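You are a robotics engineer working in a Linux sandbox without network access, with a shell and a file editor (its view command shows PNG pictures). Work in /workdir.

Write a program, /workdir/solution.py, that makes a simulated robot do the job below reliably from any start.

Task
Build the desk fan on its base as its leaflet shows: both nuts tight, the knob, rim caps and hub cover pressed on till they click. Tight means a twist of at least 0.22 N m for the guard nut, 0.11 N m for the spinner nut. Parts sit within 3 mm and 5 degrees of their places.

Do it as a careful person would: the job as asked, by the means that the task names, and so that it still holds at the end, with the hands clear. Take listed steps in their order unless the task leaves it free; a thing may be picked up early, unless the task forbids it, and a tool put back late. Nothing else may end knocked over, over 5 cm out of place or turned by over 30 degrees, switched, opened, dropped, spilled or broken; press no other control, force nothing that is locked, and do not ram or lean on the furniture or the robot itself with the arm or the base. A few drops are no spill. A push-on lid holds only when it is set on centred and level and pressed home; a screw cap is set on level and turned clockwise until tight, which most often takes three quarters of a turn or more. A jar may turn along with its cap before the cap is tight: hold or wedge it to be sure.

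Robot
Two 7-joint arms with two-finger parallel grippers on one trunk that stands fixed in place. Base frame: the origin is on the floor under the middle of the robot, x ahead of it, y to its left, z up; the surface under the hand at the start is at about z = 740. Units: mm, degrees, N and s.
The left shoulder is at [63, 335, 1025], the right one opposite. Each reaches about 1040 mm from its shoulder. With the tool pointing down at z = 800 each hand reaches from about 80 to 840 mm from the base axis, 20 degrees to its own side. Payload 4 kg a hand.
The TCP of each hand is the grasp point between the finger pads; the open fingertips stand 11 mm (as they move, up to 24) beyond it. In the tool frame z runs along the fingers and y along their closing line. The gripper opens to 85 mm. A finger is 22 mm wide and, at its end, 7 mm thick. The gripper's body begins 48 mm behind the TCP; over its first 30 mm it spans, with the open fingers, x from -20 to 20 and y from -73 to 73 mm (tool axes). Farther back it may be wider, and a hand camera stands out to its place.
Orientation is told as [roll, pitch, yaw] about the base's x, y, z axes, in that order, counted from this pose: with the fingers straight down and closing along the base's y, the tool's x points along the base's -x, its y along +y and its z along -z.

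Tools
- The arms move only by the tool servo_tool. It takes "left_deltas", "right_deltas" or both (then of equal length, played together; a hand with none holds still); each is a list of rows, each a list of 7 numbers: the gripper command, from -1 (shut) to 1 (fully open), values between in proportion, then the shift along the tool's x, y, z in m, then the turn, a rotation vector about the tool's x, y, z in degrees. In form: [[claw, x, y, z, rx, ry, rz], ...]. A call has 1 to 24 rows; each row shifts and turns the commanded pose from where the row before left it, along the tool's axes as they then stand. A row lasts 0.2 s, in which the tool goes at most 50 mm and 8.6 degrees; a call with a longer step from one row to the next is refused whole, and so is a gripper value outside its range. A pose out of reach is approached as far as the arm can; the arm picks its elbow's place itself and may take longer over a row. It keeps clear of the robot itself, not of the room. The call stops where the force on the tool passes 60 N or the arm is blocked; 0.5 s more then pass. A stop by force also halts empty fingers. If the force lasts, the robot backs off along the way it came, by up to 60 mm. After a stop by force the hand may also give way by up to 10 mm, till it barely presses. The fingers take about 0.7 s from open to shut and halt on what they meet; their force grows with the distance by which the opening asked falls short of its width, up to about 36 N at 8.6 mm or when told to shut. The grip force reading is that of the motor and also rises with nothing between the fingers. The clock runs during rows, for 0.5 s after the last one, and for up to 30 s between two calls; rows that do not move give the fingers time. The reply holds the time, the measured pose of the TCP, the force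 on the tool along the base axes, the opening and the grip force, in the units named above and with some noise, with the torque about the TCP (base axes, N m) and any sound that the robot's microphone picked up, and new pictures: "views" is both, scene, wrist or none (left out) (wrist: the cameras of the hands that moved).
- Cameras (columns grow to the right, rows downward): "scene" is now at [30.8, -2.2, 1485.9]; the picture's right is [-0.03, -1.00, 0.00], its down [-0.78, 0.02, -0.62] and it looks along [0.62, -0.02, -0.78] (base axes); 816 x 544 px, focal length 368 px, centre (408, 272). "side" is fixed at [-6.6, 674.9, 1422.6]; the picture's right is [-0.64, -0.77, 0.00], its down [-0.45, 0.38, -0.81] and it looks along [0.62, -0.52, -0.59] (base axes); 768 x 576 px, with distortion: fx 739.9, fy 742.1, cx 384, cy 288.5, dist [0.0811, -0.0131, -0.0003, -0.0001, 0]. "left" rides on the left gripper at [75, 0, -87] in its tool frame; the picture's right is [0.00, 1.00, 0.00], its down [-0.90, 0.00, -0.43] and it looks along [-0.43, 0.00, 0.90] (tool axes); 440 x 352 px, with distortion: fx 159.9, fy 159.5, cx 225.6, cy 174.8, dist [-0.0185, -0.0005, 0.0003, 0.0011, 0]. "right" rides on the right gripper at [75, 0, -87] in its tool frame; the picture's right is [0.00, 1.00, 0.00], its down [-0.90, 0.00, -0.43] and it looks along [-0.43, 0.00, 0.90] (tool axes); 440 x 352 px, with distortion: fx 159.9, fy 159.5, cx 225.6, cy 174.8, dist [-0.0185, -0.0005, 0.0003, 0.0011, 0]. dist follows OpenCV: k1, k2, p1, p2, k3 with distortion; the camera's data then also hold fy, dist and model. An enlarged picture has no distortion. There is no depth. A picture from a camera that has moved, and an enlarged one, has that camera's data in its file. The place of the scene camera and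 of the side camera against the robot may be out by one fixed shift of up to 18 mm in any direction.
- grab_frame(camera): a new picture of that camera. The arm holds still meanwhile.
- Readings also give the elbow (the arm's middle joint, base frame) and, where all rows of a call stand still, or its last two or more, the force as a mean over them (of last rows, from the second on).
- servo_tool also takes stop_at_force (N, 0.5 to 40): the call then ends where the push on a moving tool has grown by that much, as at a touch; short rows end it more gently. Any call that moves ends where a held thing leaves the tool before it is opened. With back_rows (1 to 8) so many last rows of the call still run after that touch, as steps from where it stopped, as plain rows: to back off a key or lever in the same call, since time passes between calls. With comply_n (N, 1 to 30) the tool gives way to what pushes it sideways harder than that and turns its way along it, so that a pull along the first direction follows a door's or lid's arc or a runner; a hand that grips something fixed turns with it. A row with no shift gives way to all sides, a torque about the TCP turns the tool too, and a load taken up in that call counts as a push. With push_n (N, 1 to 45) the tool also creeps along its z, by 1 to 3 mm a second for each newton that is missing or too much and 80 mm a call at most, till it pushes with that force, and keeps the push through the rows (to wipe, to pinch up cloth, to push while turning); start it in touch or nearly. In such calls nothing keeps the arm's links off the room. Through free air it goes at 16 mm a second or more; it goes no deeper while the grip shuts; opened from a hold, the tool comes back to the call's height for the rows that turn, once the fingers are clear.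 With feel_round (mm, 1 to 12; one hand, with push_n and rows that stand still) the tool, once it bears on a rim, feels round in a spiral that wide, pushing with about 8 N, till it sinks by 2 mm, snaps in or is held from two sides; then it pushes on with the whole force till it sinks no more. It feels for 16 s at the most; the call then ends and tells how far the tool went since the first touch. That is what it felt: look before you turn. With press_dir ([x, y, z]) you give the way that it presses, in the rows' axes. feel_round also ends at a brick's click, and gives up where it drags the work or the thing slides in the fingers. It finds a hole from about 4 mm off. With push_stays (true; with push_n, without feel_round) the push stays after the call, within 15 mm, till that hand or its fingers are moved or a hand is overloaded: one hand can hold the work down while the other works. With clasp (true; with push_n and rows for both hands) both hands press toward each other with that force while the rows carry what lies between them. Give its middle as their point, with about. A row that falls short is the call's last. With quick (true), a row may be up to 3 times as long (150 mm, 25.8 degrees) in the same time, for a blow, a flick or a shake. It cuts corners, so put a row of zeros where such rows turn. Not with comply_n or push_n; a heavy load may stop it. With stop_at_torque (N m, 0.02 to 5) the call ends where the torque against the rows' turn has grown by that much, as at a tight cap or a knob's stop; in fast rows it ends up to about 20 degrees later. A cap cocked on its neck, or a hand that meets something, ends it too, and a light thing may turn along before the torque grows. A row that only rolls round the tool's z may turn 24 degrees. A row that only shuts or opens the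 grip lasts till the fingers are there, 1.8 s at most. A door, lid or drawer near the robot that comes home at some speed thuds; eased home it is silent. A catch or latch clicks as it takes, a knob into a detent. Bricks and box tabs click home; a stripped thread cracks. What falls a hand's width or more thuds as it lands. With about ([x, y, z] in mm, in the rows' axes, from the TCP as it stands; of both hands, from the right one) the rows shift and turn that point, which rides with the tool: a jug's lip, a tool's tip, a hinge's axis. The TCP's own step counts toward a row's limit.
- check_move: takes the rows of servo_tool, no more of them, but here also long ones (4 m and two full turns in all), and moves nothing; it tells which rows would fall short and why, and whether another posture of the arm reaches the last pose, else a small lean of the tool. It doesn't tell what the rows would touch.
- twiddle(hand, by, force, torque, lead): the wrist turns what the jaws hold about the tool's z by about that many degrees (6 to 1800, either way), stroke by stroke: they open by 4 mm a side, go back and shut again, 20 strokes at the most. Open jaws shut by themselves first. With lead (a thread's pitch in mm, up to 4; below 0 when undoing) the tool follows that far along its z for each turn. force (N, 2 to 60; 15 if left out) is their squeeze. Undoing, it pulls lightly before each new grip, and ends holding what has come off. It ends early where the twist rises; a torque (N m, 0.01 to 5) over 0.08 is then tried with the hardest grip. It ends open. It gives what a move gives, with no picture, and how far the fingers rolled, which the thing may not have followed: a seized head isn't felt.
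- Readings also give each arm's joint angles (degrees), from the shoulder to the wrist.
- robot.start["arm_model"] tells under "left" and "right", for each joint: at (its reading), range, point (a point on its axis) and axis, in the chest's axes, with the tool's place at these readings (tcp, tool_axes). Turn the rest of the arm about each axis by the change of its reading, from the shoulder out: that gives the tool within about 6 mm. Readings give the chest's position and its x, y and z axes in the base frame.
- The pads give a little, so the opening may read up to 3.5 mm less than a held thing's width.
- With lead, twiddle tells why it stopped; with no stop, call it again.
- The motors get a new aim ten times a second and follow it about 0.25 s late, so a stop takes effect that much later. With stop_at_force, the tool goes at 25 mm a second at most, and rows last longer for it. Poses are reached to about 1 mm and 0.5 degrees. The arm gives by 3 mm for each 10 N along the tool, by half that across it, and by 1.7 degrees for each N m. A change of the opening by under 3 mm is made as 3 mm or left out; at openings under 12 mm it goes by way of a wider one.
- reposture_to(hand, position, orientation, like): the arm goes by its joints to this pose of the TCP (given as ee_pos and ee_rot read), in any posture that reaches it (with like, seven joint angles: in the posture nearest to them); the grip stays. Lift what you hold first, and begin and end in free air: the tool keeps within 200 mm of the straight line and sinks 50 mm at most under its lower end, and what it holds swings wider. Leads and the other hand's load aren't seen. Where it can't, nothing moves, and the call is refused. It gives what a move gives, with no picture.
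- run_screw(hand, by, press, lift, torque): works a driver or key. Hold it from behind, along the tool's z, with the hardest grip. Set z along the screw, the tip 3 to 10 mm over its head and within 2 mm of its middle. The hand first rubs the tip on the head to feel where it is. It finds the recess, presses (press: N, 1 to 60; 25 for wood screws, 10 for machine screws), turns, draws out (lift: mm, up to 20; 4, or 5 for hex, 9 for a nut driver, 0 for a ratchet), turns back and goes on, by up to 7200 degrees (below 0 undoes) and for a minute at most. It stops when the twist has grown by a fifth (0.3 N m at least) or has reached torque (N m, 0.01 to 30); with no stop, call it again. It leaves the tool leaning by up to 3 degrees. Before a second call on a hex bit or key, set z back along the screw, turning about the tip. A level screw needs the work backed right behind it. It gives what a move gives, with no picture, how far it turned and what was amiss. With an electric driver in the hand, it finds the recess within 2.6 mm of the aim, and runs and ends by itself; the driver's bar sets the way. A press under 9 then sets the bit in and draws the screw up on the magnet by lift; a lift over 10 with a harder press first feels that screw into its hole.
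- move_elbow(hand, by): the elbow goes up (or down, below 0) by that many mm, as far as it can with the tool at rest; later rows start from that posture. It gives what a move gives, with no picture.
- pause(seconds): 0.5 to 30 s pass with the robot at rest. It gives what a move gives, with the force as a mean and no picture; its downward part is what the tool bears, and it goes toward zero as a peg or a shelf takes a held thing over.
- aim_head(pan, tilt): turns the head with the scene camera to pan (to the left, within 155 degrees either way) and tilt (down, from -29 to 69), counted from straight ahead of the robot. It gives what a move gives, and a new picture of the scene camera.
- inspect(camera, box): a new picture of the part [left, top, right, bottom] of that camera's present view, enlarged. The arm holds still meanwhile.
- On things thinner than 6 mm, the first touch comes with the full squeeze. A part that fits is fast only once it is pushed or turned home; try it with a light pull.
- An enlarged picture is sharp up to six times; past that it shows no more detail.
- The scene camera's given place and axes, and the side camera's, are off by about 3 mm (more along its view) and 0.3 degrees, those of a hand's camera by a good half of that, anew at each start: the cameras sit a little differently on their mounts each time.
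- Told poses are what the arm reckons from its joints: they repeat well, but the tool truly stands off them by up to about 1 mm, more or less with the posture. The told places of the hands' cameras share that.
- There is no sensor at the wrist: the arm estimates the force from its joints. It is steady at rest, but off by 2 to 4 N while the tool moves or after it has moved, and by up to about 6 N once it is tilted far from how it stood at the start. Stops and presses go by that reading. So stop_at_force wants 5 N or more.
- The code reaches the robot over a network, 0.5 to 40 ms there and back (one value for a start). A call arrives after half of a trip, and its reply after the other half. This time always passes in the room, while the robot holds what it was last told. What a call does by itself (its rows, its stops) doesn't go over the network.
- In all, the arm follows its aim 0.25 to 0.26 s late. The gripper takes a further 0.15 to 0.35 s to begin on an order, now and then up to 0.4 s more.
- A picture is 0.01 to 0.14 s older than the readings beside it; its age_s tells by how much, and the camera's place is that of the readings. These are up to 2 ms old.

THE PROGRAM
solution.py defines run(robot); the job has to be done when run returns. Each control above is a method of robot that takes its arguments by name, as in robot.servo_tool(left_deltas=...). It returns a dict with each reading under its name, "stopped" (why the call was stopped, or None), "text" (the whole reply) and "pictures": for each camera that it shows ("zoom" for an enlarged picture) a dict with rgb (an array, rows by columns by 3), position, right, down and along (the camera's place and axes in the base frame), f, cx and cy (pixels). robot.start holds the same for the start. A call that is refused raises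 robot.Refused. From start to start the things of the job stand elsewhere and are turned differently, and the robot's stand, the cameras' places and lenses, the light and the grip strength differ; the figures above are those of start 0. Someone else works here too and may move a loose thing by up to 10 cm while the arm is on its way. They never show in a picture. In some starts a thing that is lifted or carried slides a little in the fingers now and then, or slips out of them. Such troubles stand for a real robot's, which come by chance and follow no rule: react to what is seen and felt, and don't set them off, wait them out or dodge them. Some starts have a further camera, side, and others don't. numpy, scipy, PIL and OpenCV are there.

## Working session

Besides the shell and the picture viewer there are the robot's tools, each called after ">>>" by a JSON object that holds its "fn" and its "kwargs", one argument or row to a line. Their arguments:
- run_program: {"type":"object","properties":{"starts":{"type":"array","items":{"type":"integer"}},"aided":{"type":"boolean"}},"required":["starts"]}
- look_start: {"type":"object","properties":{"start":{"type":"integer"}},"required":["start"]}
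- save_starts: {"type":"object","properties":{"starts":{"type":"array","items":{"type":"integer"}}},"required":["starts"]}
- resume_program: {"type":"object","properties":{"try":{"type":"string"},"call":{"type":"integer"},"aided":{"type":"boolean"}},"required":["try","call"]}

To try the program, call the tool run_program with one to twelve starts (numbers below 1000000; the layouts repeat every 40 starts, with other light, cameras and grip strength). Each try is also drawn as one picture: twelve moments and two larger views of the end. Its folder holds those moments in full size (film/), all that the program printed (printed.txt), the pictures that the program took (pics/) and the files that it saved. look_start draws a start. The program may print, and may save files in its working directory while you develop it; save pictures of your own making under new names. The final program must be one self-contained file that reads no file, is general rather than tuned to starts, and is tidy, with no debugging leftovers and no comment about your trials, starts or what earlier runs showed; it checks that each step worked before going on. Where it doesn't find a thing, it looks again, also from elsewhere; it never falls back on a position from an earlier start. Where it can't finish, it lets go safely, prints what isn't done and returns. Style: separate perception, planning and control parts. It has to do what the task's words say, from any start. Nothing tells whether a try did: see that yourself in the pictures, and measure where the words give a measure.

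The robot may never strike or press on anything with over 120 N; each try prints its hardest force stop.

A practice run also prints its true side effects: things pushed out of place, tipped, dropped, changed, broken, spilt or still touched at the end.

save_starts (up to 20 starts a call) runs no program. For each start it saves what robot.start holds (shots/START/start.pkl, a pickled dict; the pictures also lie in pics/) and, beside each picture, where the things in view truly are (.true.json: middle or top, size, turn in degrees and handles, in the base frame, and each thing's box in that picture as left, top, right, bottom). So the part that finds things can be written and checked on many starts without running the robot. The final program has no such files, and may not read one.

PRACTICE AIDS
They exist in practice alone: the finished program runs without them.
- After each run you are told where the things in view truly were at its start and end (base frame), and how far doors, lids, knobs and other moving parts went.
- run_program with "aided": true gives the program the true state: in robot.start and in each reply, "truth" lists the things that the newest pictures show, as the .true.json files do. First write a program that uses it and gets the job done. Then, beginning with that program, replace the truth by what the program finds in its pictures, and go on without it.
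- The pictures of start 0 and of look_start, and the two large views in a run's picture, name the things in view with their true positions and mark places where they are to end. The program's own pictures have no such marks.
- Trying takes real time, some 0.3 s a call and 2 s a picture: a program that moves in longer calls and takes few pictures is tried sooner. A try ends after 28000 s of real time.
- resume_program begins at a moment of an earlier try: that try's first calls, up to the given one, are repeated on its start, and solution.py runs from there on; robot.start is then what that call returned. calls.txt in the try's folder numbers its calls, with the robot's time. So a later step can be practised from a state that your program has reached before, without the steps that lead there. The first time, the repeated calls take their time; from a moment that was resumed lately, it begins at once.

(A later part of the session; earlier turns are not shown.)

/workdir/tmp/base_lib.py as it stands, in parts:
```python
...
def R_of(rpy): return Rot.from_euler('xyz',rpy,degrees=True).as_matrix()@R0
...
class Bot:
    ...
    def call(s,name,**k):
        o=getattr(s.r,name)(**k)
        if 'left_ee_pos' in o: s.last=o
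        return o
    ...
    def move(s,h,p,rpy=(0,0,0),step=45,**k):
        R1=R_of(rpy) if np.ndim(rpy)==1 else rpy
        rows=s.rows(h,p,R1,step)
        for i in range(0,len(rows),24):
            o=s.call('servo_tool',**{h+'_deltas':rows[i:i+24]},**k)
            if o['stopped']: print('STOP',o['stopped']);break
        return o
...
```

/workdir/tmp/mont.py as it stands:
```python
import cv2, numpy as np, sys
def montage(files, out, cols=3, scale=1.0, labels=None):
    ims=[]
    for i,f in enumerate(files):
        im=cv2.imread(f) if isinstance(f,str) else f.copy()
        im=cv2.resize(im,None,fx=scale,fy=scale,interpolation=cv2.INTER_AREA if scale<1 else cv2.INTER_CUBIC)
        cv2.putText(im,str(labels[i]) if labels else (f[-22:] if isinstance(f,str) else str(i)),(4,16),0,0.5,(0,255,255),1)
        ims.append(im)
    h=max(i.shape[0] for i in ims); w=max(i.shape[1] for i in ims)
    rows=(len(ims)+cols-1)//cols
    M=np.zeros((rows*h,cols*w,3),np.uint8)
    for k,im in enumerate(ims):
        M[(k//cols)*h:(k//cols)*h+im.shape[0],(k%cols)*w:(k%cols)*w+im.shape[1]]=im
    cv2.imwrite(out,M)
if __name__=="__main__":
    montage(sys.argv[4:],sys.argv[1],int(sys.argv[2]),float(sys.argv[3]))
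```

View /workdir/tmp/m.png

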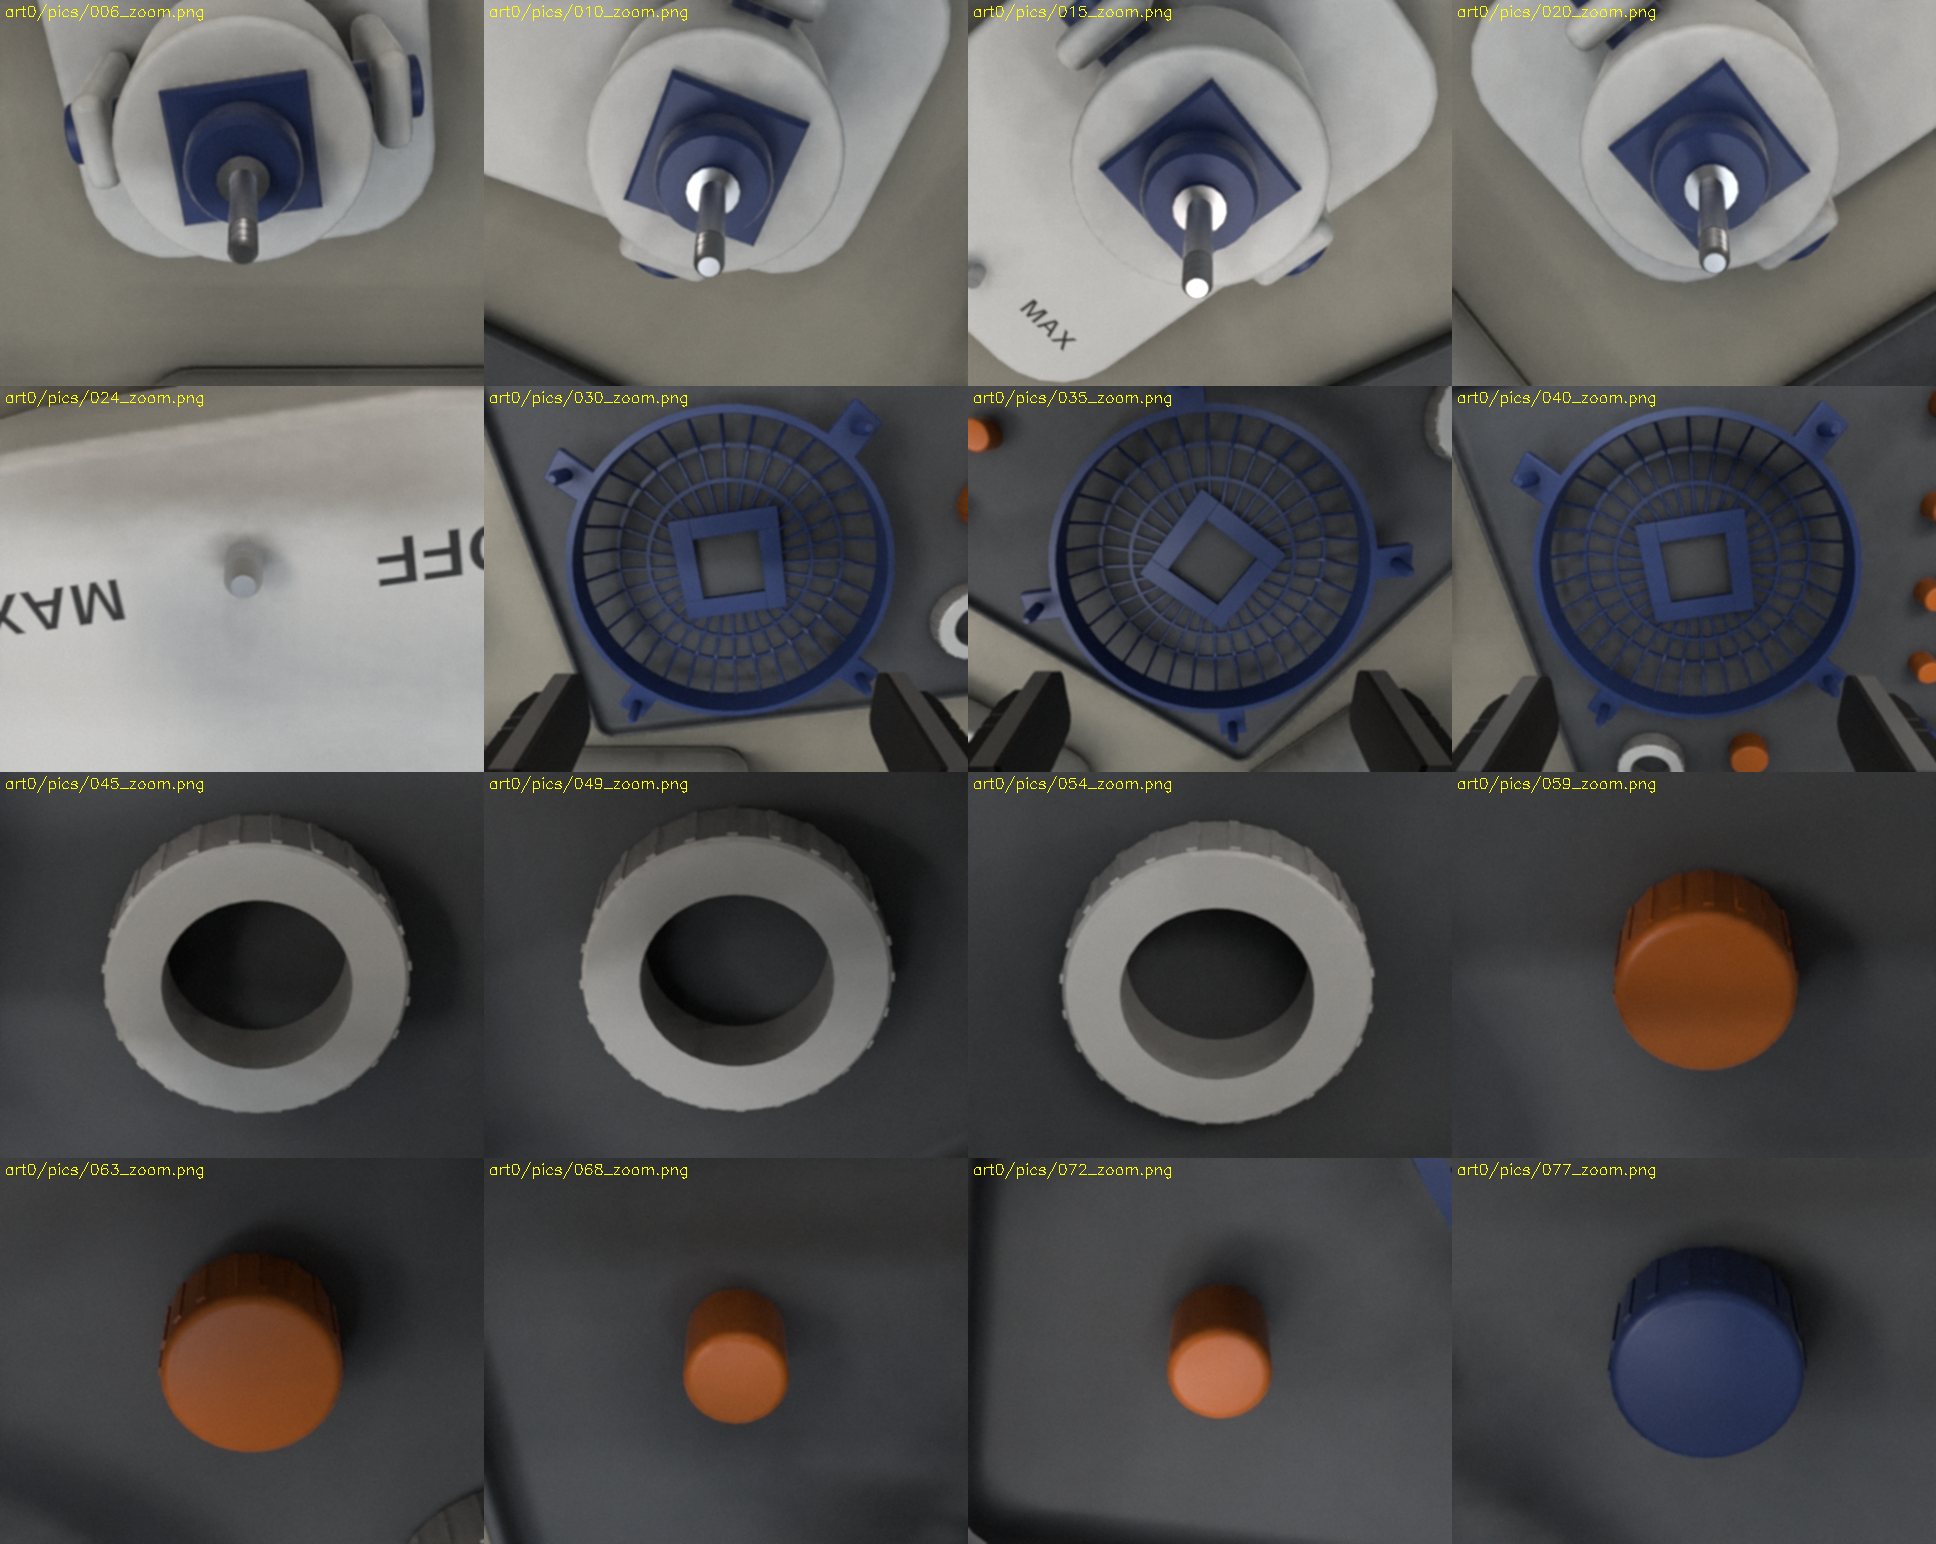

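```bash
cd /workdir; P=runs/004_start0/pics; python3 tmp/mont.py tmp/m.png 4 1.1 $(ls $P/*zoom.png | tail -8); ls runs/004_start0/film; grep -n "^" runs/004_start0/calls.txt | sed -n 48,60p
```

```text
00_0s.png
01_14s.png
02_20s.png
03_33s.png
04_44s.png
05_50s.png
06_61s.png
07_67s.png
08_82s.png
09_93s.png
10_100s.png
11_108s.png
48:48 55.0 s pause
49:49 55.1 s grab_frame
50:50 55.1 s inspect
51:51 56.8 s servo_tool
52:52 57.8 s pause
53:53 57.8 s grab_frame
54:54 57.9 s inspect
55:55 59.6 s servo_tool
56:56 60.7 s pause
57:57 60.7 s grab_frame
58:58 60.8 s inspect
59:59 63.7 s servo_tool
60:60 64.8 s pause
```

View /workdir/tmp/m.png

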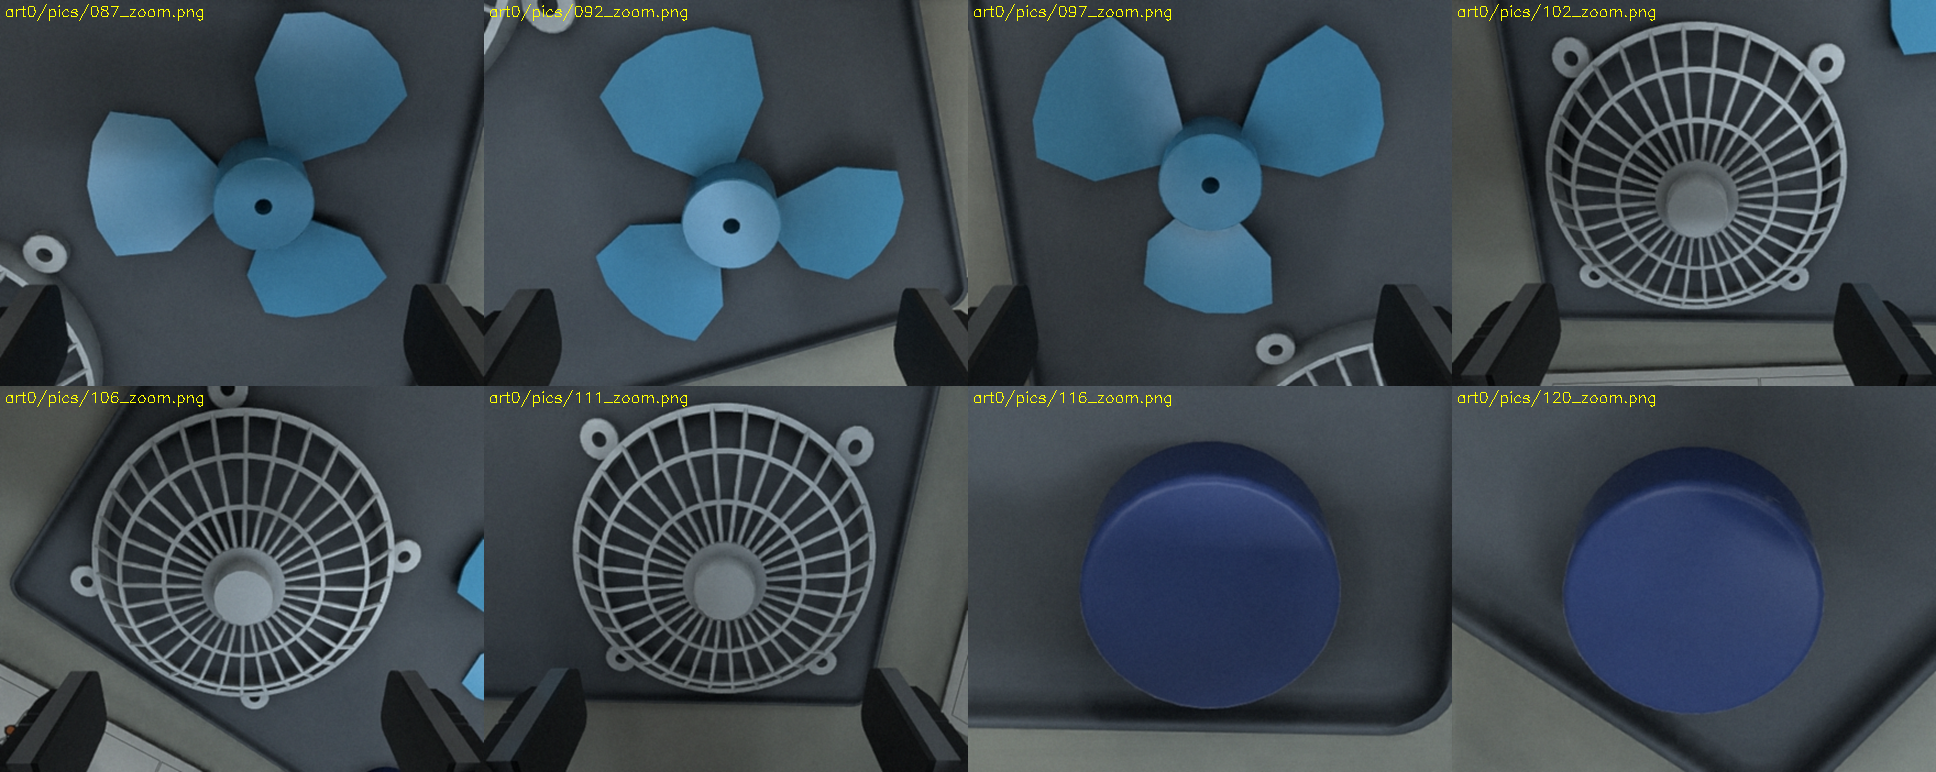

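View /workdir/runs/004_start0/film.png

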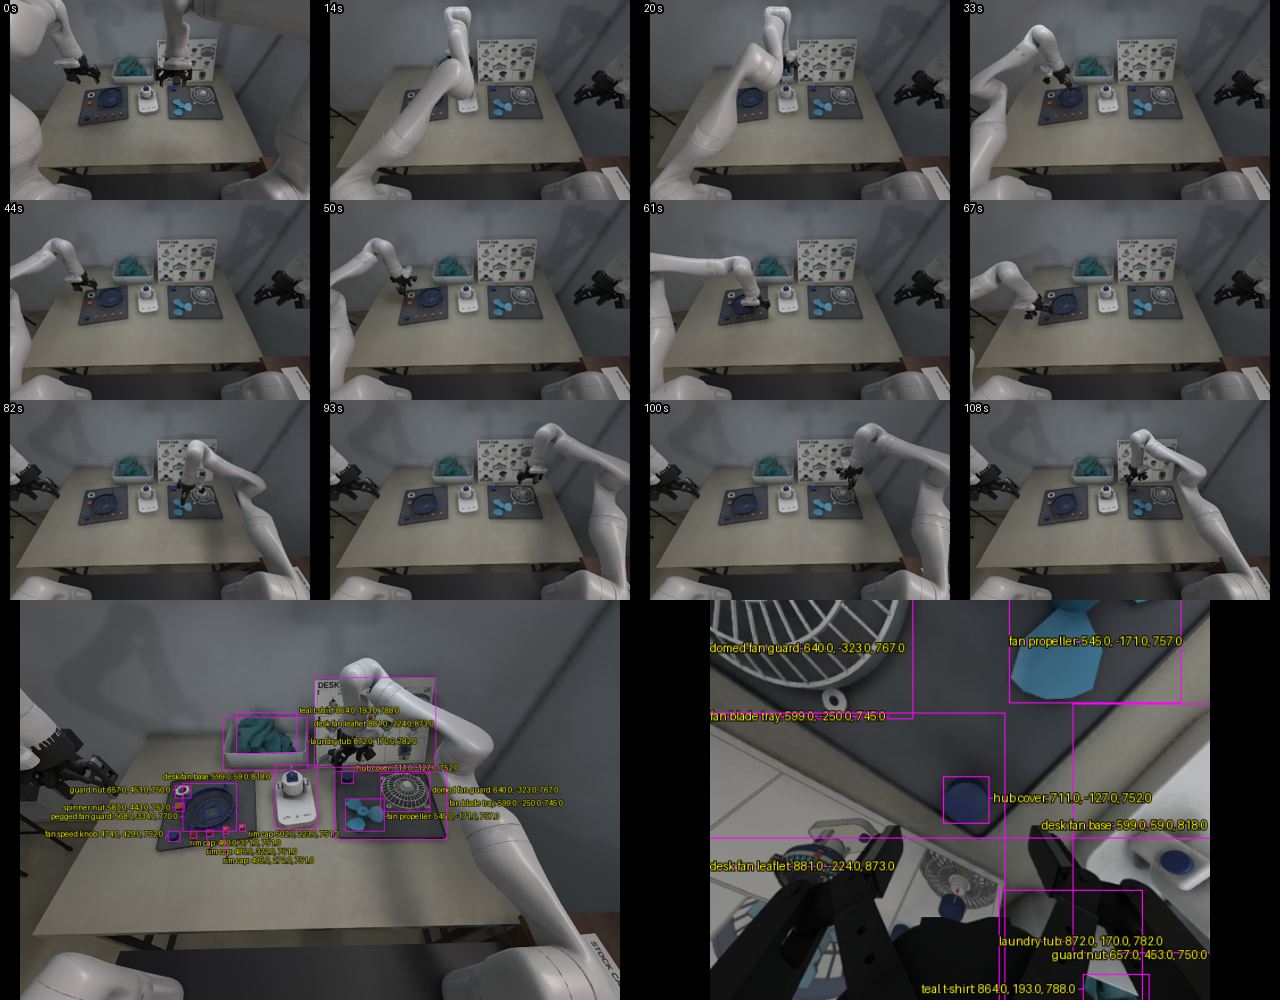

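```bash
cd /workdir; cat > tmp/tri.py <<'E'
import json,sys,numpy as np,cv2
sys.path.insert(0,'/workdir/tmp')
def load(p):
    d=json.load(open(p+'.json'))
    for k in ('position','right','down','along'): d[k]=np.array(d[k])
    d['rgb']=cv2.imread(p+'.png')[:,:,::-1].copy()
    return d
def ray(d,uv):
    v=d['along']+d['right']*(uv[0]-d['cx'])/d['f']+d['down']*(uv[1]-d['cy'])/d['f']
    return v/np.linalg.norm(v)
def tri(obs):
    A=np.zeros((3,3));b=np.zeros(3)
    for d,uv in obs:
        v=ray(d,uv);M=np.eye(3)-np.outer(v,v);A+=M;b+=M@d['position']
    return np.linalg.solve(A,b)
def onz(d,uv,z):
    v=ray(d,uv);return d['position']+v*(z-d['position'][2])/v[2]
E
python3 - <<'E'
import sys; sys.path.insert(0,'tmp')
from tri import *
P='runs/004_start0/pics/%03d_zoom'
a,b,c,d=[load(P%i) for i in (6,10,15,20)]
m=lambda x,y,k:((x-484*k)/1.1,y/1.1)
print('tip',tri([(a,m(242,252,0)),(b,m(709,266,1)),(c,m(1197,288,2)),(d,m(1715,263,3))]))
print('collar',tri([(a,m(243,179,0)),(b,m(713,190,1)),(c,m(1200,209,2)),(d,m(1711,188,3))]))
print('corner',tri([(a,m(160,91,0)),(c,m(1100,168,2)),]),tri([(a,m(306,70,0)),(d,m(1724,60,3))]),tri([(a,m(160,91,0)),(b,m(674,69,1))]))
for z in (840,844,848):
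  print(z,[onz(a,m(*p,0),z).round(1) for p in [(160,91),(306,70),(322,206),(185,225)]])
s=load(P%24)
print(onz(s,(243/1.1,(587-386)/1.1),778),onz(s,(243/1.1,(555-386)/1.1),766))
print(a['f'],s['f'])
E
```

```text
tip [629.562486    63.61290234 897.97158474]
collar [629.55965974  63.71820473 860.93885556]
corner [610.75322829  59.51706275 835.5925355 ] [631.22468758  79.85248479 725.19728513] [623.0021921   49.74965967 777.14854715]
840 [array([614.5,  43.6, 840. ]), array([609.3,  79.3, 840. ]), array([645.5,  84.7, 840. ]), array([651. ,  48.6, 840. ])]
844 [array([613.4,  44. , 844. ]), array([608.2,  78.9, 844. ]), array([643.7,  84.2, 844. ]), array([649.1,  48.9, 844. ])]
848 [array([612.2,  44.4, 848. ]), array([607.2,  78.6, 848. ]), array([641.9,  83.8, 848. ]), array([647.2,  49.2, 848. ])]
[526.5126118   48.94365663 778.        ] [526.77557244  48.89453116 766.        ]
742.8 945.8
```

```bash
cd /workdir; mkdir -p src; cat > src/a_head.py <<'E'
"""Builds the desk fan on its base, in the order of its leaflet.

Layout: geometry helpers, the shapes of the parts, perception, planning,
control, and the job itself. Lengths are in mm, angles in degrees, forces in N.
"""
import cv2
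import numpy as np
from scipy import ndimage
from scipy.spatial.transform import Rotation


# ============================================================================
# Geometry
# ============================================================================

UP = np.array([0.0, 0.0, 1.0])
FINGERS_DOWN = np.diag([-1.0, 1.0, -1.0])


def unit(v):
    v = np.asarray(v, float)
    return v / np.maximum(np.linalg.norm(v, axis=-1, keepdims=True), 1e-9)


def turn(rotvec):
    return Rotation.from_rotvec(np.asarray(rotvec, float), degrees=True).as_matrix()


def rotvec_of(matrix):
    return Rotation.from_matrix(matrix).as_rotvec(degrees=True)


def wrap(angle, period=360.0):
    return (angle + period / 2) % period - period / 2


def heading(angle):
    return np.array([np.cos(np.radians(angle)), np.sin(np.radians(angle)), 0.0])


def bearing(v):
    return float(np.degrees(np.arctan2(v[1], v[0])))


class Pose:
    """A rigid placement: rotation R, then shift p."""

    def __init__(self, p=(0, 0, 0), R=None):
        self.p = np.array(p, float)
        self.R = np.eye(3) if R is None else np.array(R, float)

    @staticmethod
    def level(p, yaw=0.0):
        return Pose(p, turn(UP * yaw))

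    def __matmul__(self, other):
        return Pose(self.p + self.R @ other.p, self.R @ other.R)

    def __call__(self, points):
        return np.asarray(points, float) @ self.R.T + self.p

    def inverse(self):
        return Pose(-self.R.T @ self.p, self.R.T)

    def shifted(self, shift):
        return Pose(self.p + shift, self.R)

    def nudged(self, step):
        """Shifted by step[:3] and turned about its own origin by step[3:]."""
        return Pose(self.p + step[:3], turn(step[3:]) @ self.R)

    @property
    def yaw(self):
        return bearing(self.R[:, 0])

    @property
    def tilt(self):
        return float(np.degrees(np.arccos(np.clip(self.R[2, 2], -1, 1))))
E
cat > src/b_solids.py <<'E'


# ============================================================================
# Shapes. A part is a list of solids in its own frame, z up from its foot.
# A solid gives its outline (points, tangents, outward hints, edge rounding)
# and the distance at which rays enter it.
# ============================================================================

NOTHING, WHITE, NAVY, AZURE, ORANGE, STEEL, HAND = range(7)


def _slab(start, rays, low, high):
    """The stretch of each ray in which one coordinate lies between two bounds."""
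    rays = np.where(np.abs(rays) < 1e-9, 1e-9, rays)
    a, b = (low - start) / rays, (high - start) / rays
    return np.minimum(a, b), np.maximum(a, b)


def _within_radius(start, rays, radius):
    """The stretch of each ray that lies within a radius of the z axis."""
    a = np.maximum((rays[:, :2] ** 2).sum(1), 1e-12)
    b = rays[:, :2] @ start[:2]
    square = b * b - a * (start[:2] @ start[:2] - radius ** 2)
    root = np.sqrt(np.maximum(square, 0))
    return (np.where(square > 0, (-b - root) / a, np.inf),
            np.where(square > 0, (-b + root) / a, -np.inf))


def _ring(radius, spacing):
    count = int(max(12, 2 * np.pi * radius / spacing))
    angles = np.arange(count) * 2 * np.pi / count
    outward = np.stack([np.cos(angles), np.sin(angles), 0 * angles], 1)
    return outward, np.cross(UP, outward)


def _line(a, b, outward, rounding, spacing):
    count = int(max(2, np.linalg.norm(b - a) / spacing))
    points = a + np.outer((np.arange(count) + 0.5) / count, b - a)
    return points, np.tile(unit(b - a), (count, 1)), np.tile(outward, (count, 1)), rounding


class Tube:
    """An upright cylinder, with a bore if it has one."""

    def __init__(self, tone, radius, z0, z1, bore=0.0, at=(0, 0), rounding=0.0, sharp=True):
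        self.tone, self.radius, self.z0, self.z1 = tone, radius, z0, z1
        self.bore, self.rounding, self.sharp = bore, rounding, sharp
        self.at = np.array([at[0], at[1], 0.0])

    def outline(self, eye, spacing):
        b = self.rounding
        for z, side in ((self.z1 - b, 1), (self.z0 + b, -1)):
            out, along = _ring(self.radius, spacing)
            yield self.at + out * (self.radius - b) + UP * z, along, out + side * UP, b
        if self.bore:
            for z, side in ((self.z1, 1), (self.z0, -1)):
                out, along = _ring(self.bore, spacing)
                yield self.at + out * self.bore + UP * z, along, side * UP - out, 0.0
        to_eye = eye - self.at
        reach = np.hypot(*to_eye[:2])
        if reach > self.radius:
            for side in (1, -1):
                out = heading(bearing(to_eye) + side * np.degrees(np.arccos(self.radius / reach)))
                foot = self.at + out * self.radius
                yield _line(foot + UP * (self.z0 + b), foot + UP * (self.z1 - b), out, 0.0, spacing)

    def hit(self, eye, rays):
        start = eye - self.at
        z_in, z_out = _slab(start[2], rays[:, 2], self.z0, self.z1)
        r_in, r_out = _within_radius(start, rays, self.radius)
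        near, far = np.maximum(z_in, r_in), np.minimum(z_out, r_out)
        if self.bore:
            b_in, b_out = _within_radius(start, rays, self.bore)
            near = np.where((b_in < near) & (near < b_out), b_out, near)
        return np.where((near < far) & (far > 0), near, np.inf)


class Block:
    """An upright box, turned by yaw; corner is the length cut from each edge's ends."""

    def __init__(self, tone, half, z0, z1, at=(0, 0), yaw=0.0, rounding=0.0, corner=0.0,
                 sharp=True):
        self.tone, self.rounding, self.corner, self.sharp = tone, rounding, corner, sharp
        self.half = np.array([half[0], half[1], (z1 - z0) / 2])
        self.pose = Pose.level([at[0], at[1], (z0 + z1) / 2], yaw)

    def outline(self, eye, spacing):
        half = self.half - self.rounding
        for axis in (0, 1):
            along = np.eye(3)[axis] * (half[axis] - self.corner)
            for side in (1, -1):
                for level in (1, -1):
                    out = np.eye(3)[1 - axis] * side + UP * level
                    yield _line(self.pose(out * half - along), self.pose(out * half + along),
                                self.pose.R @ out, self.rounding, spacing)

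    def hit(self, eye, rays):
        near, far = _slab(self.pose.inverse()(eye), rays @ self.pose.R, -self.half, self.half)
        near, far = near.max(1), far.min(1)
        return np.where((near < far) & (far > 0), near, np.inf)


class Wire:
    """A level ring of round wire."""

    def __init__(self, tone, radius, z, gauge):
        self.tone, self.radius, self.z, self.gauge, self.sharp = tone, radius, z, gauge, True
        self.hit = Tube(tone, radius + gauge, z - gauge / 2, z + gauge / 2, radius - gauge).hit

    def outline(self, eye, spacing):
        out, along = _ring(self.radius, spacing)
        for side in (1, -1):
            yield out * self.radius + UP * self.z, along, out * side, self.gauge
E
cat > tmp/geo.py <<'E'
"""offline geometry measuring with unsigned colour edges"""
import sys; sys.path.insert(0,'/workdir/tmp')
exec(open('/workdir/src/a_head.py').read()); exec(open('/workdir/src/b_solids.py').read())
from tri import load
from mont import montage
from scipy.optimize import least_squares
class V:
    def __init__(s,path,cam='left'):
        d=load(path); s.rgb=d['rgb']; s.f=d['f']; s.c=np.array([d['cx'],d['cy']])-0.5; s.cam=cam
        M=np.stack([d['right'],d['down'],d['along']],1); U,_,Vt=np.linalg.svd(M)
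        s.told=Pose(d['position'],U@Vt); s.pose=s.told
        s.img=cv2.GaussianBlur(np.log(s.rgb.astype(np.float32)+12),(0,0),0.7)
    def project(s,P):
        q=(P-s.pose.p)@s.pose.R; return q[:,:2]/q[:,2:]*s.f+s.c
    def rays(s,uv): return unit(np.c_[(uv-s.c)/s.f,np.ones(len(uv))]@s.pose.R.T)
def allpts(v,solids,pose,spacing,counts=None):
    eye=pose.inverse()(v.pose.p); P=[];T=[]
    k=0;cn=[]
    for s in solids:
        if not s.sharp: continue
        for p,t,o,b in s.outline(eye,spacing):
            n=unit(np.cross(t,p-eye)); n*=np.sign((n*o).sum(1))[:,None]
            p=p+b*n
            if counts is not None and counts[k]!=len(p):
                return None
            cn.append(len(p));k+=1
            P.append(p);T.append(t)
    return np.concatenate(P),np.concatenate(T),eye,cn
def measure(v,solids,pose,spacing,rng,occ=None):
    P,T,eye,cn=allpts(v,solids,pose,spacing)
    d=np.linalg.norm(P-eye,axis=1); rays=(P-eye)/d[:,None]
    vis=np.min([s.hit(eye,rays) for s in solids],0)>d-3.0
    uv=v.project(pose(P)); t=unit(v.project(pose(P+0.1*T))-uv); n=np.c_[-t[:,1],t[:,0]]
    h,w=v.rgb.shape[:2]
    vis&=(uv>rng+2).all(1)&(uv[:,0]<w-rng-3)&(uv[:,1]<h-rng-3)
    ss=np.arange(-rng-1,rng+1.01,0.25)
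    q=(uv[:,None]+ss[None,:,None]*n[:,None]).astype(np.float32)
    prof=cv2.remap(v.img,q[...,0],q[...,1],cv2.INTER_CUBIC)
    prof=np.exp(prof*0.7)
    g=np.linalg.norm(prof[:,8:]-prof[:,:-8],axis=2); k=g.argmax(1)
    gm=g.max(1)/prof.mean((1,2))
    vis&=(k>0)&(k<g.shape[1]-1)&(gm>0.12)
    return vis,uv+n*ss[4:-4][k][:,None],n,cn
def fit(views,model,params,free,spacing=1.5,rngs=(8,5,3,2,2),camfree=False,cams=None):
    """model(params)-> list of (solids,pose,[view idx])"""
    params=dict(params)
    for rng in rngs:
        def setcam(p):
            for v in views:
                c=[p.get(f'{v.cam}{i}',0) for i in range(6)]
                v.pose=v.told@Pose(c[:3],turn(c[3:]))
        setcam(params)
        M=[]
        for j,(sol,pose,idx) in enumerate(model(params)):
            for i in idx: M.append((j,i,*measure(views[i],sol,pose,spacing,rng)))
        base=model(params)
        def res(x):
            p=dict(params); p.update(zip(free,x)); setcam(p); m=model(p); r=[]
            for j,i,vis,tgt,n,cn in M:
                P=pts_fixed(views[i],m[j][0],m[j][1],base[j][0],spacing)
                r.append(((views[i].project(m[j][1](P))-tgt)*n).sum(1)[vis])
            r.append(np.array([p[k]*(0.3 if k[-1] in '012' else 3) for k in free if k[:-1] in('left','right')]))
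            return np.concatenate(r)
        o=least_squares(res,[params.get(k,0) for k in free],loss='cauchy',f_scale=max(0.5,rng/4),diff_step=None,max_nfev=8)
        params.update(zip(free,o.x)); setcam(params)
    print('rms',np.sqrt(np.median(o.fun**2)).round(2),len(o.fun),{k:round(float(params[k]),2) for k in free})
    return params
import builtins
_counts=[]
def pts_fixed(v,solids,pose,ref,spacing):
    # keep the sample counts of the reference solids
    global _ring,_line
    eye=pose.inverse()(v.pose.p)
    cn=[len(p) for s in ref if s.sharp for p,_,_,_ in s.outline(eye,spacing)] if False else None
    return allpts(v,solids,pose,spacing)[0]
def _ring(radius,spacing):
    count=int(spacing)
    a=np.arange(count)*2*np.pi/count; o=np.stack([np.cos(a),np.sin(a),0*a],1); return o,np.cross(UP,o)
def _line(a,b,outward,rounding,spacing):
    count=int(spacing/6); p=a+np.outer((np.arange(count)+.5)/count,b-a)
    return p,np.tile(unit(b-a),(count,1)),np.tile(outward,(count,1)),rounding
def draw(views,model,params,out,spacing=72,cols=3,scale=1.45,only=None):
    ims=[]
    for i,v in enumerate(views):
        if only and i not in only: continue
        c=[params.get(f'{v.cam}{k}',0) for k in range(6)]; v.pose=v.told@Pose(c[:3],turn(c[3:]))
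        im=cv2.resize((255*(v.rgb[:,:,::-1]/255.)**0.7).astype(np.uint8),None,fx=scale,fy=scale,interpolation=cv2.INTER_CUBIC)
        for sol,pose,idx in model(params):
            if i not in idx: continue
            P,T,eye,_=allpts(v,sol,pose,spacing); d=np.linalg.norm(P-eye,axis=1)
            vis=np.min([s.hit(eye,(P-eye)/d[:,None]) for s in sol],0)>d-3
            for u in v.project(pose(P))[vis]:
                cv2.circle(im,tuple(np.round(((u+.5)*scale-.5)*16).astype(int)),12,(0,0,255),-1,cv2.LINE_AA,4)
        ims.append(im)
    montage(ims,out,cols,1.0)
E
cat > tmp/g1.py <<'E'
exec(open('/workdir/tmp/geo.py').read())
P='runs/004_start0/pics/%03d_zoom'
views=[V(P%i) for i in (6,10,15,20,45,49,54)]
def model(p):
    base=[Tube(WHITE,p['mr'],45,p['mz'],rounding=2,sharp=False),Block(NAVY,(p['sq'],p['sq']),p['mz'],p['sz'],rounding=0.4),Tube(NAVY,p['nr'],p['sz'],p['nz'],rounding=1),Tube(STEEL,p['cr'],p['nz']-1,p['cz']),Tube(STEEL,p['sr'],p['cz'],p['tz']-0.5)]
    gn=[Tube(WHITE,p['gr'],0,p['gh'],bore=p['gb'])]
    return [(base,Pose.level([p['x'],p['y'],740],p['yaw']),[0,1,2,3]),(gn,Pose([p['gx'],p['gy'],744]),[4,5,6])]
p=dict(x=629.6,y=63.7,yaw=188,mr=32,mz=95,sq=18,sz=99,nr=13.5,nz=117,cr=6,cz=120,sr=3,tz=157,gx=657,gy=453,gr=22.5,gh=13,gb=14)
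p=fit(views,model,p,['x','y','yaw','gx','gy','left0','left1','left2'],72,(10,8,5))
p=fit(views,model,p,['x','y','yaw','gx','gy','mz','sq','sz','nr','nz','cr','cz','sr','tz','gr','gh','gb']+[f'left{i}' for i in range(6)],72,(5,4,3,2))
pickle=__import__('pickle'); pickle.dump(p,open('tmp/p1.pkl','wb'))
draw(views,model,p,'tmp/m.png',only=[0,1,2,3,4,6])
E
time python3 tmp/g1.py
```

```text
rms 1.34 2138 {'x': 629.55, 'y': 63.37, 'yaw': 188.51, 'gx': 655.9, 'gy': 454.48, 'left0': -0.66, 'left1': -0.96, 'left2': 4.06}
rms 0.31 2076 {'x': 629.62, 'y': 63.19, 'yaw': 192.15, 'gx': 656.66, 'gy': 454.41, 'mz': 101.02, 'sq': 17.67, 'sz': 101.91, 'nr': 13.13, 'nz': 121.71, 'cr': 5.96, 'cz': 120.65, 'sr': 2.82, 'tz': 158.42, 'gr': 22.59, 'gh': 11.8, 'gb': 14.04, 'left0': -5.17, 'left1': -0.04, 'left2': 6.87, 'left3': 0.17, 'left4': 1.53, 'left5': -3.3}
real	0m6.676s
user	0m10.038s
sys	0m0.146s
```

View /workdir/tmp/m.png

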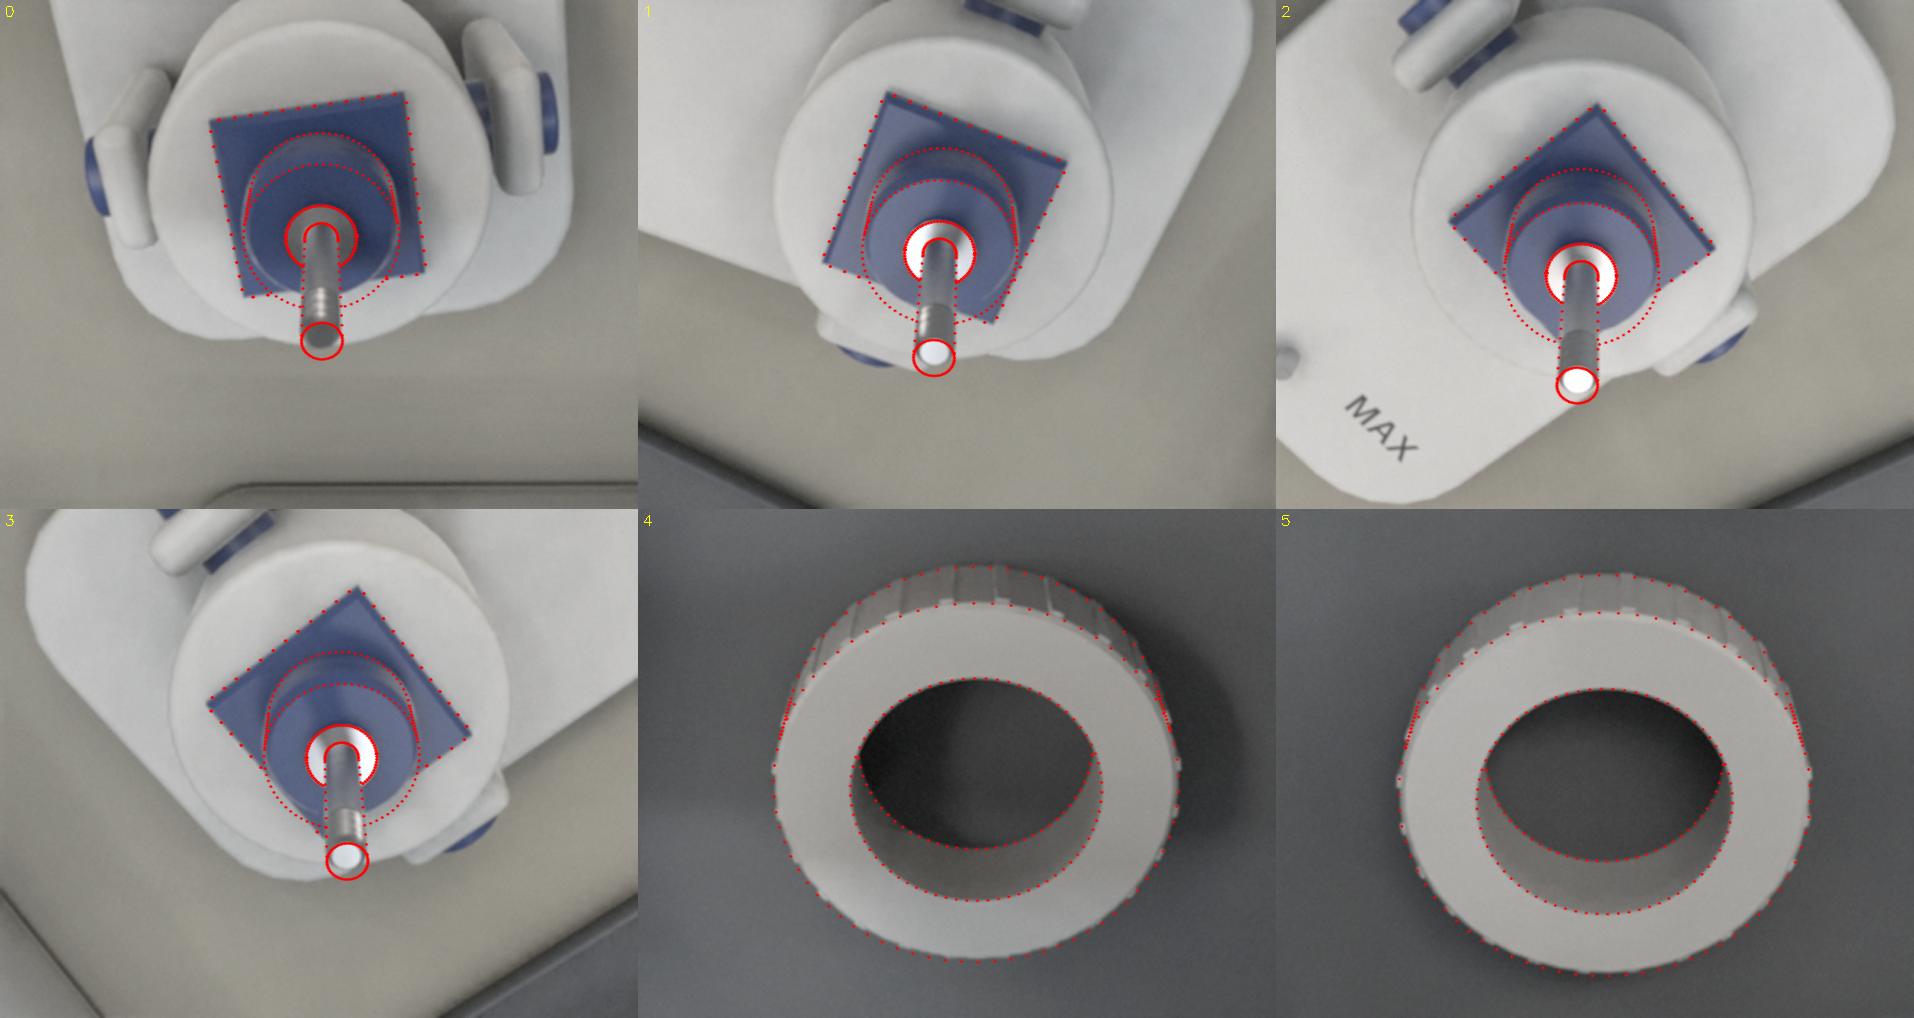

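```bash
cd /workdir; cat > tmp/e3.py <<'E'
def zoom(b,cam,P,half):
    o=b.r.grab_frame(camera=cam)
    pic=o['pictures'][cam]
    c=project(pic,P); d=(np.array(P)-pic['position'])@pic['along']
    hw=max(half*pic['f']/d*1.25,36.7); hh=hw*0.8
    box=[max(0,c[0]-hw),max(0,c[1]-hh),min(440,c[0]+hw),min(352,c[1]+hh)]
    return b.r.inspect(camera=cam,box=[int(round(v)) for v in box])
def run(robot):
    b=Bot(robot)
    T={}
    for t in robot.start['truth']: T[t['name']]=t
    b.move('right',[350,-450,1050])
    def view(h,name,P,items):
        for dist,pitch,yw,half in items:
            R=R_of((0,pitch,yw)); ax=R@[-0.43,0,0.9]
            tcp=np.array(P)-ax*dist-R@[75,0,-87]
            p0,Ra=b.pose(h)
            if np.linalg.norm(p0[:2]-tcp[:2])>30 and p0[2]<940: b.move(h,[p0[0],p0[1],950],Ra)
            b.move(h,[tcp[0],tcp[1],max(950,tcp[2])],R); b.move(h,tcp,R)
            o=b.call('pause',seconds=0.5)
            z=zoom(b,h,P,half)
            print(name,h,dist,pitch,yw,o[h+'_ee_pos'],o[h+'_ee_rot'])
    c=lambda n,dz=0:np.array(T[n]['centre'])+[0,0,dz]
    S=np.array([629.6,63.7,740])
    view('left','boss',S+[0,0,125],[(210,-45,-8,40),(210,-35,-40,40),(230,-20,-10,90),(260,10,0,120)])
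    view('left','spindle',[526.6,48.9,772],[(170,-30,-20,20),(170,-20,-20,60)])
    view('left','pg',c('pegged fan guard'),[(260,-30,0,90),(220,10,30,100)])
    view('left','peg',[569,235,785],[(170,-35,20,20),(160,15,20,20)])
    view('left','gn',c('guard nut'),[(170,-30,30,30)])
    view('left','sn',c('spinner nut'),[(170,-30,30,20)])
    view('left','cap',c('rim cap'),[(170,-30,0,20)])
    view('left','knob',c('fan speed knob'),[(170,-30,30,20)])
    b.move('left',[400,450,1050])
    view('right','prop',c('fan propeller'),[(200,-30,0,65),(200,15,0,75),(180,-30,0,25)])
    view('right','dome',c('domed fan guard'),[(260,-30,0,90),(220,15,0,100),(190,-30,-20,30)])
    view('right','eye',[577,-258,748],[(170,-30,-10,20),(160,15,-10,20)])
    view('right','hub',c('hub cover'),[(180,-25,10,30)])
E
cat tmp/base_lib.py tmp/e3.py > solution.py
```

```text
(no output)
```

>>> {"fn": "run_program", "kwargs": {
  "starts": [0],
  "aided": true
}}

```text
start 0: the program ran to its end; ended at 131 s after 135 calls; force stops 0; side effects: none; picture: runs/005_start0/film.png
truly, at the start (base frame, mm): desk fan base middle [599.0, 59.0, 818.0], turned -82.0 degrees; pegged fan guard middle [623.0, 307.0, 770.0], turned -82.0 degrees; fan propeller middle [545.0, -171.0, 757.0], turned -91.0 degrees; domed fan guard middle [640.0, -323.0, 767.0], turned -91.0 degrees; guard nut middle [657.0, 453.0, 750.0], turned -82.0 degrees; spinner nut middle [587.0, 443.0, 751.0], turned -82.0 degrees; rim cap middle [480.0, 371.0, 751.0], turned -82.0 degrees; rim cap middle [487.0, 322.0, 751.0], turned -82.0 degrees; rim cap middle [495.0, 273.0, 751.0], turned -82.0 degrees; rim cap middle [502.0, 223.0, 751.0], turned -82.0 degrees; hub cover middle [711.0, -127.0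, 752.0], turned -105.0 degrees; fan speed knob middle [474.0, 429.0, 752.0], turned 113.0 degrees; fan nuts tray middle [587.0, 342.0, 745.0], turned -82.0 degrees; fan blade tray middle [599.0, -250.0, 745.0], turned -91.0 degrees; teal t-shirt middle [864.0, 193.0, 788.0], its own corners (two of the hem, then the upper outer ends) [[770.0, 184.0, 749.0], [874.0, 212.0, 746.0], [783.0, 64.0, 756.0], [795.0, 252.0, 745.0]], the middle of its top edge [974.0, 160.0, 749.0], 12% lying open; laundry tub middle [872.0, 170.0, 782.0], turned -90.0 degrees
truly, at the end (base frame, mm): desk fan base middle [599.0, 59.0, 818.0], turned -82.0 degrees; pegged fan guard middle [623.0, 307.0, 770.0], turned -82.0 degrees; fan propeller middle [545.0, -171.0, 757.0], turned -91.0 degrees; domed fan guard middle [640.0, -323.0, 767.0], turned -91.0 degrees; guard nut middle [657.0, 453.0, 750.0], turned -82.0 degrees; spinner nut middle [587.0, 443.0, 751.0], turned -82.0 degrees; rim cap middle [480.0, 371.0, 751.0], turned -82.0 degrees; rim cap middle [487.0, 322.0, 751.0], turned -82.0 degrees; rim cap middle [495.0, 273.0, 751.0], turned -82.0 degrees; rim cap middle [502.0, 223.0, 751.0], turned -82.0 degrees; hub cover middle [711.0, -127.0, 752.0], turned -105.0 degrees; fan speed knob middle [474.0, 429.0, 752.0], turned 113.0 degrees; fan blade tray middle [599.0, -250.0, 745.0], turned -91.0 degrees; desk fan leaflet middle [881.0, -224.0, 873.0], turned -88.0 degrees; laundry tub middle [872.0, 170.0, 782.0], turned -90.0 degrees; fan nuts tray middle [587.0, 342.0, 745.0], turned -82.0 degrees
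boss left 210 -45 -8 [547.9, 74.4, 926.7] [-0.6, -45.2, -7.9]
boss left 210 -35 -40 [574.7, 109.5, 939.7] [0.0, -35.1, -40.2]
boss left 230 -20 -10 [567.5, 75.1, 968.9] [0.1, -19.9, -9.9]
boss left 260 10 0 [607.1, 66.7, 1004.5] [-0.4, 3.0, -2.4]
spindle left 170 -30 -20 [497.0, 60.3, 829.9] [-0.3, -29.7, -19.9]
spindle left 170 -20 -20 [506.3, 55.7, 834.8] [0.0, -20.0, -19.9]
pg left 260 -30 0 [517.5, 306.7, 878.7] [-0.2, -29.9, 0.3]
pg left 220 10 30 [622.8, 306.2, 882.6] [0.0, 10.0, 29.8]
peg left 170 -35 20 [534.2, 222.0, 840.9] [-0.1, -34.8, 19.9]
peg left 160 15 20 [588.5, 241.2, 839.1] [0.0, 15.0, 20.0]
gn left 170 -30 30 [629.6, 437.2, 807.6] [0.5, -30.2, 29.9]
sn left 170 -30 30 [559.9, 426.4, 809.6] [-0.1, -30.0, 29.9]
cap left 170 -30 0 [470.0, 222.7, 809.4] [-0.4, -29.9, 0.3]
knob left 170 -30 30 [447.0, 412.7, 809.7] [0.3, -29.9, 29.7]
prop right 200 -30 0 [488.6, -170.5, 831.3] [0.1, -29.9, -0.2]
prop right 200 15 0 [558.6, -171.8, 849.4] [0.0, 14.9, 0.0]
prop right 180 -30 0 [504.7, -171.2, 820.9] [0.1, -29.7, -0.4]
dome right 260 -30 0 [534.8, -322.9, 876.3] [-0.1, -30.0, 0.0]
dome right 220 15 0 [649.4, -322.8, 879.5] [0.1, 15.1, -0.1]
dome right 190 -30 -20 [596.3, -306.3, 836.1] [0.1, -30.0, -19.9]
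eye right 170 -30 -10 [546.5, -253.0, 806.0] [0.0, -29.9, -10.0]
eye right 160 15 -10 [597.7, -262.4, 801.3] [0.0, 15.1, -10.1]
hub right 180 -25 10 [677.1, -132.8, 819.0] [-0.1, -24.9, 10.0]
```

```bash
cd /workdir; P=$(ls -d runs/* | tail -1)/pics; echo $P; python3 - <<E
import sys,glob; sys.path.insert(0,'tmp')
from mont import *
f=sorted(glob.glob('$P/*zoom.png')); montage(f,'tmp/m.png',5,0.9,labels=[x[-12:-9] for x in f])
E
```

```text
runs/005_start0/pics
```

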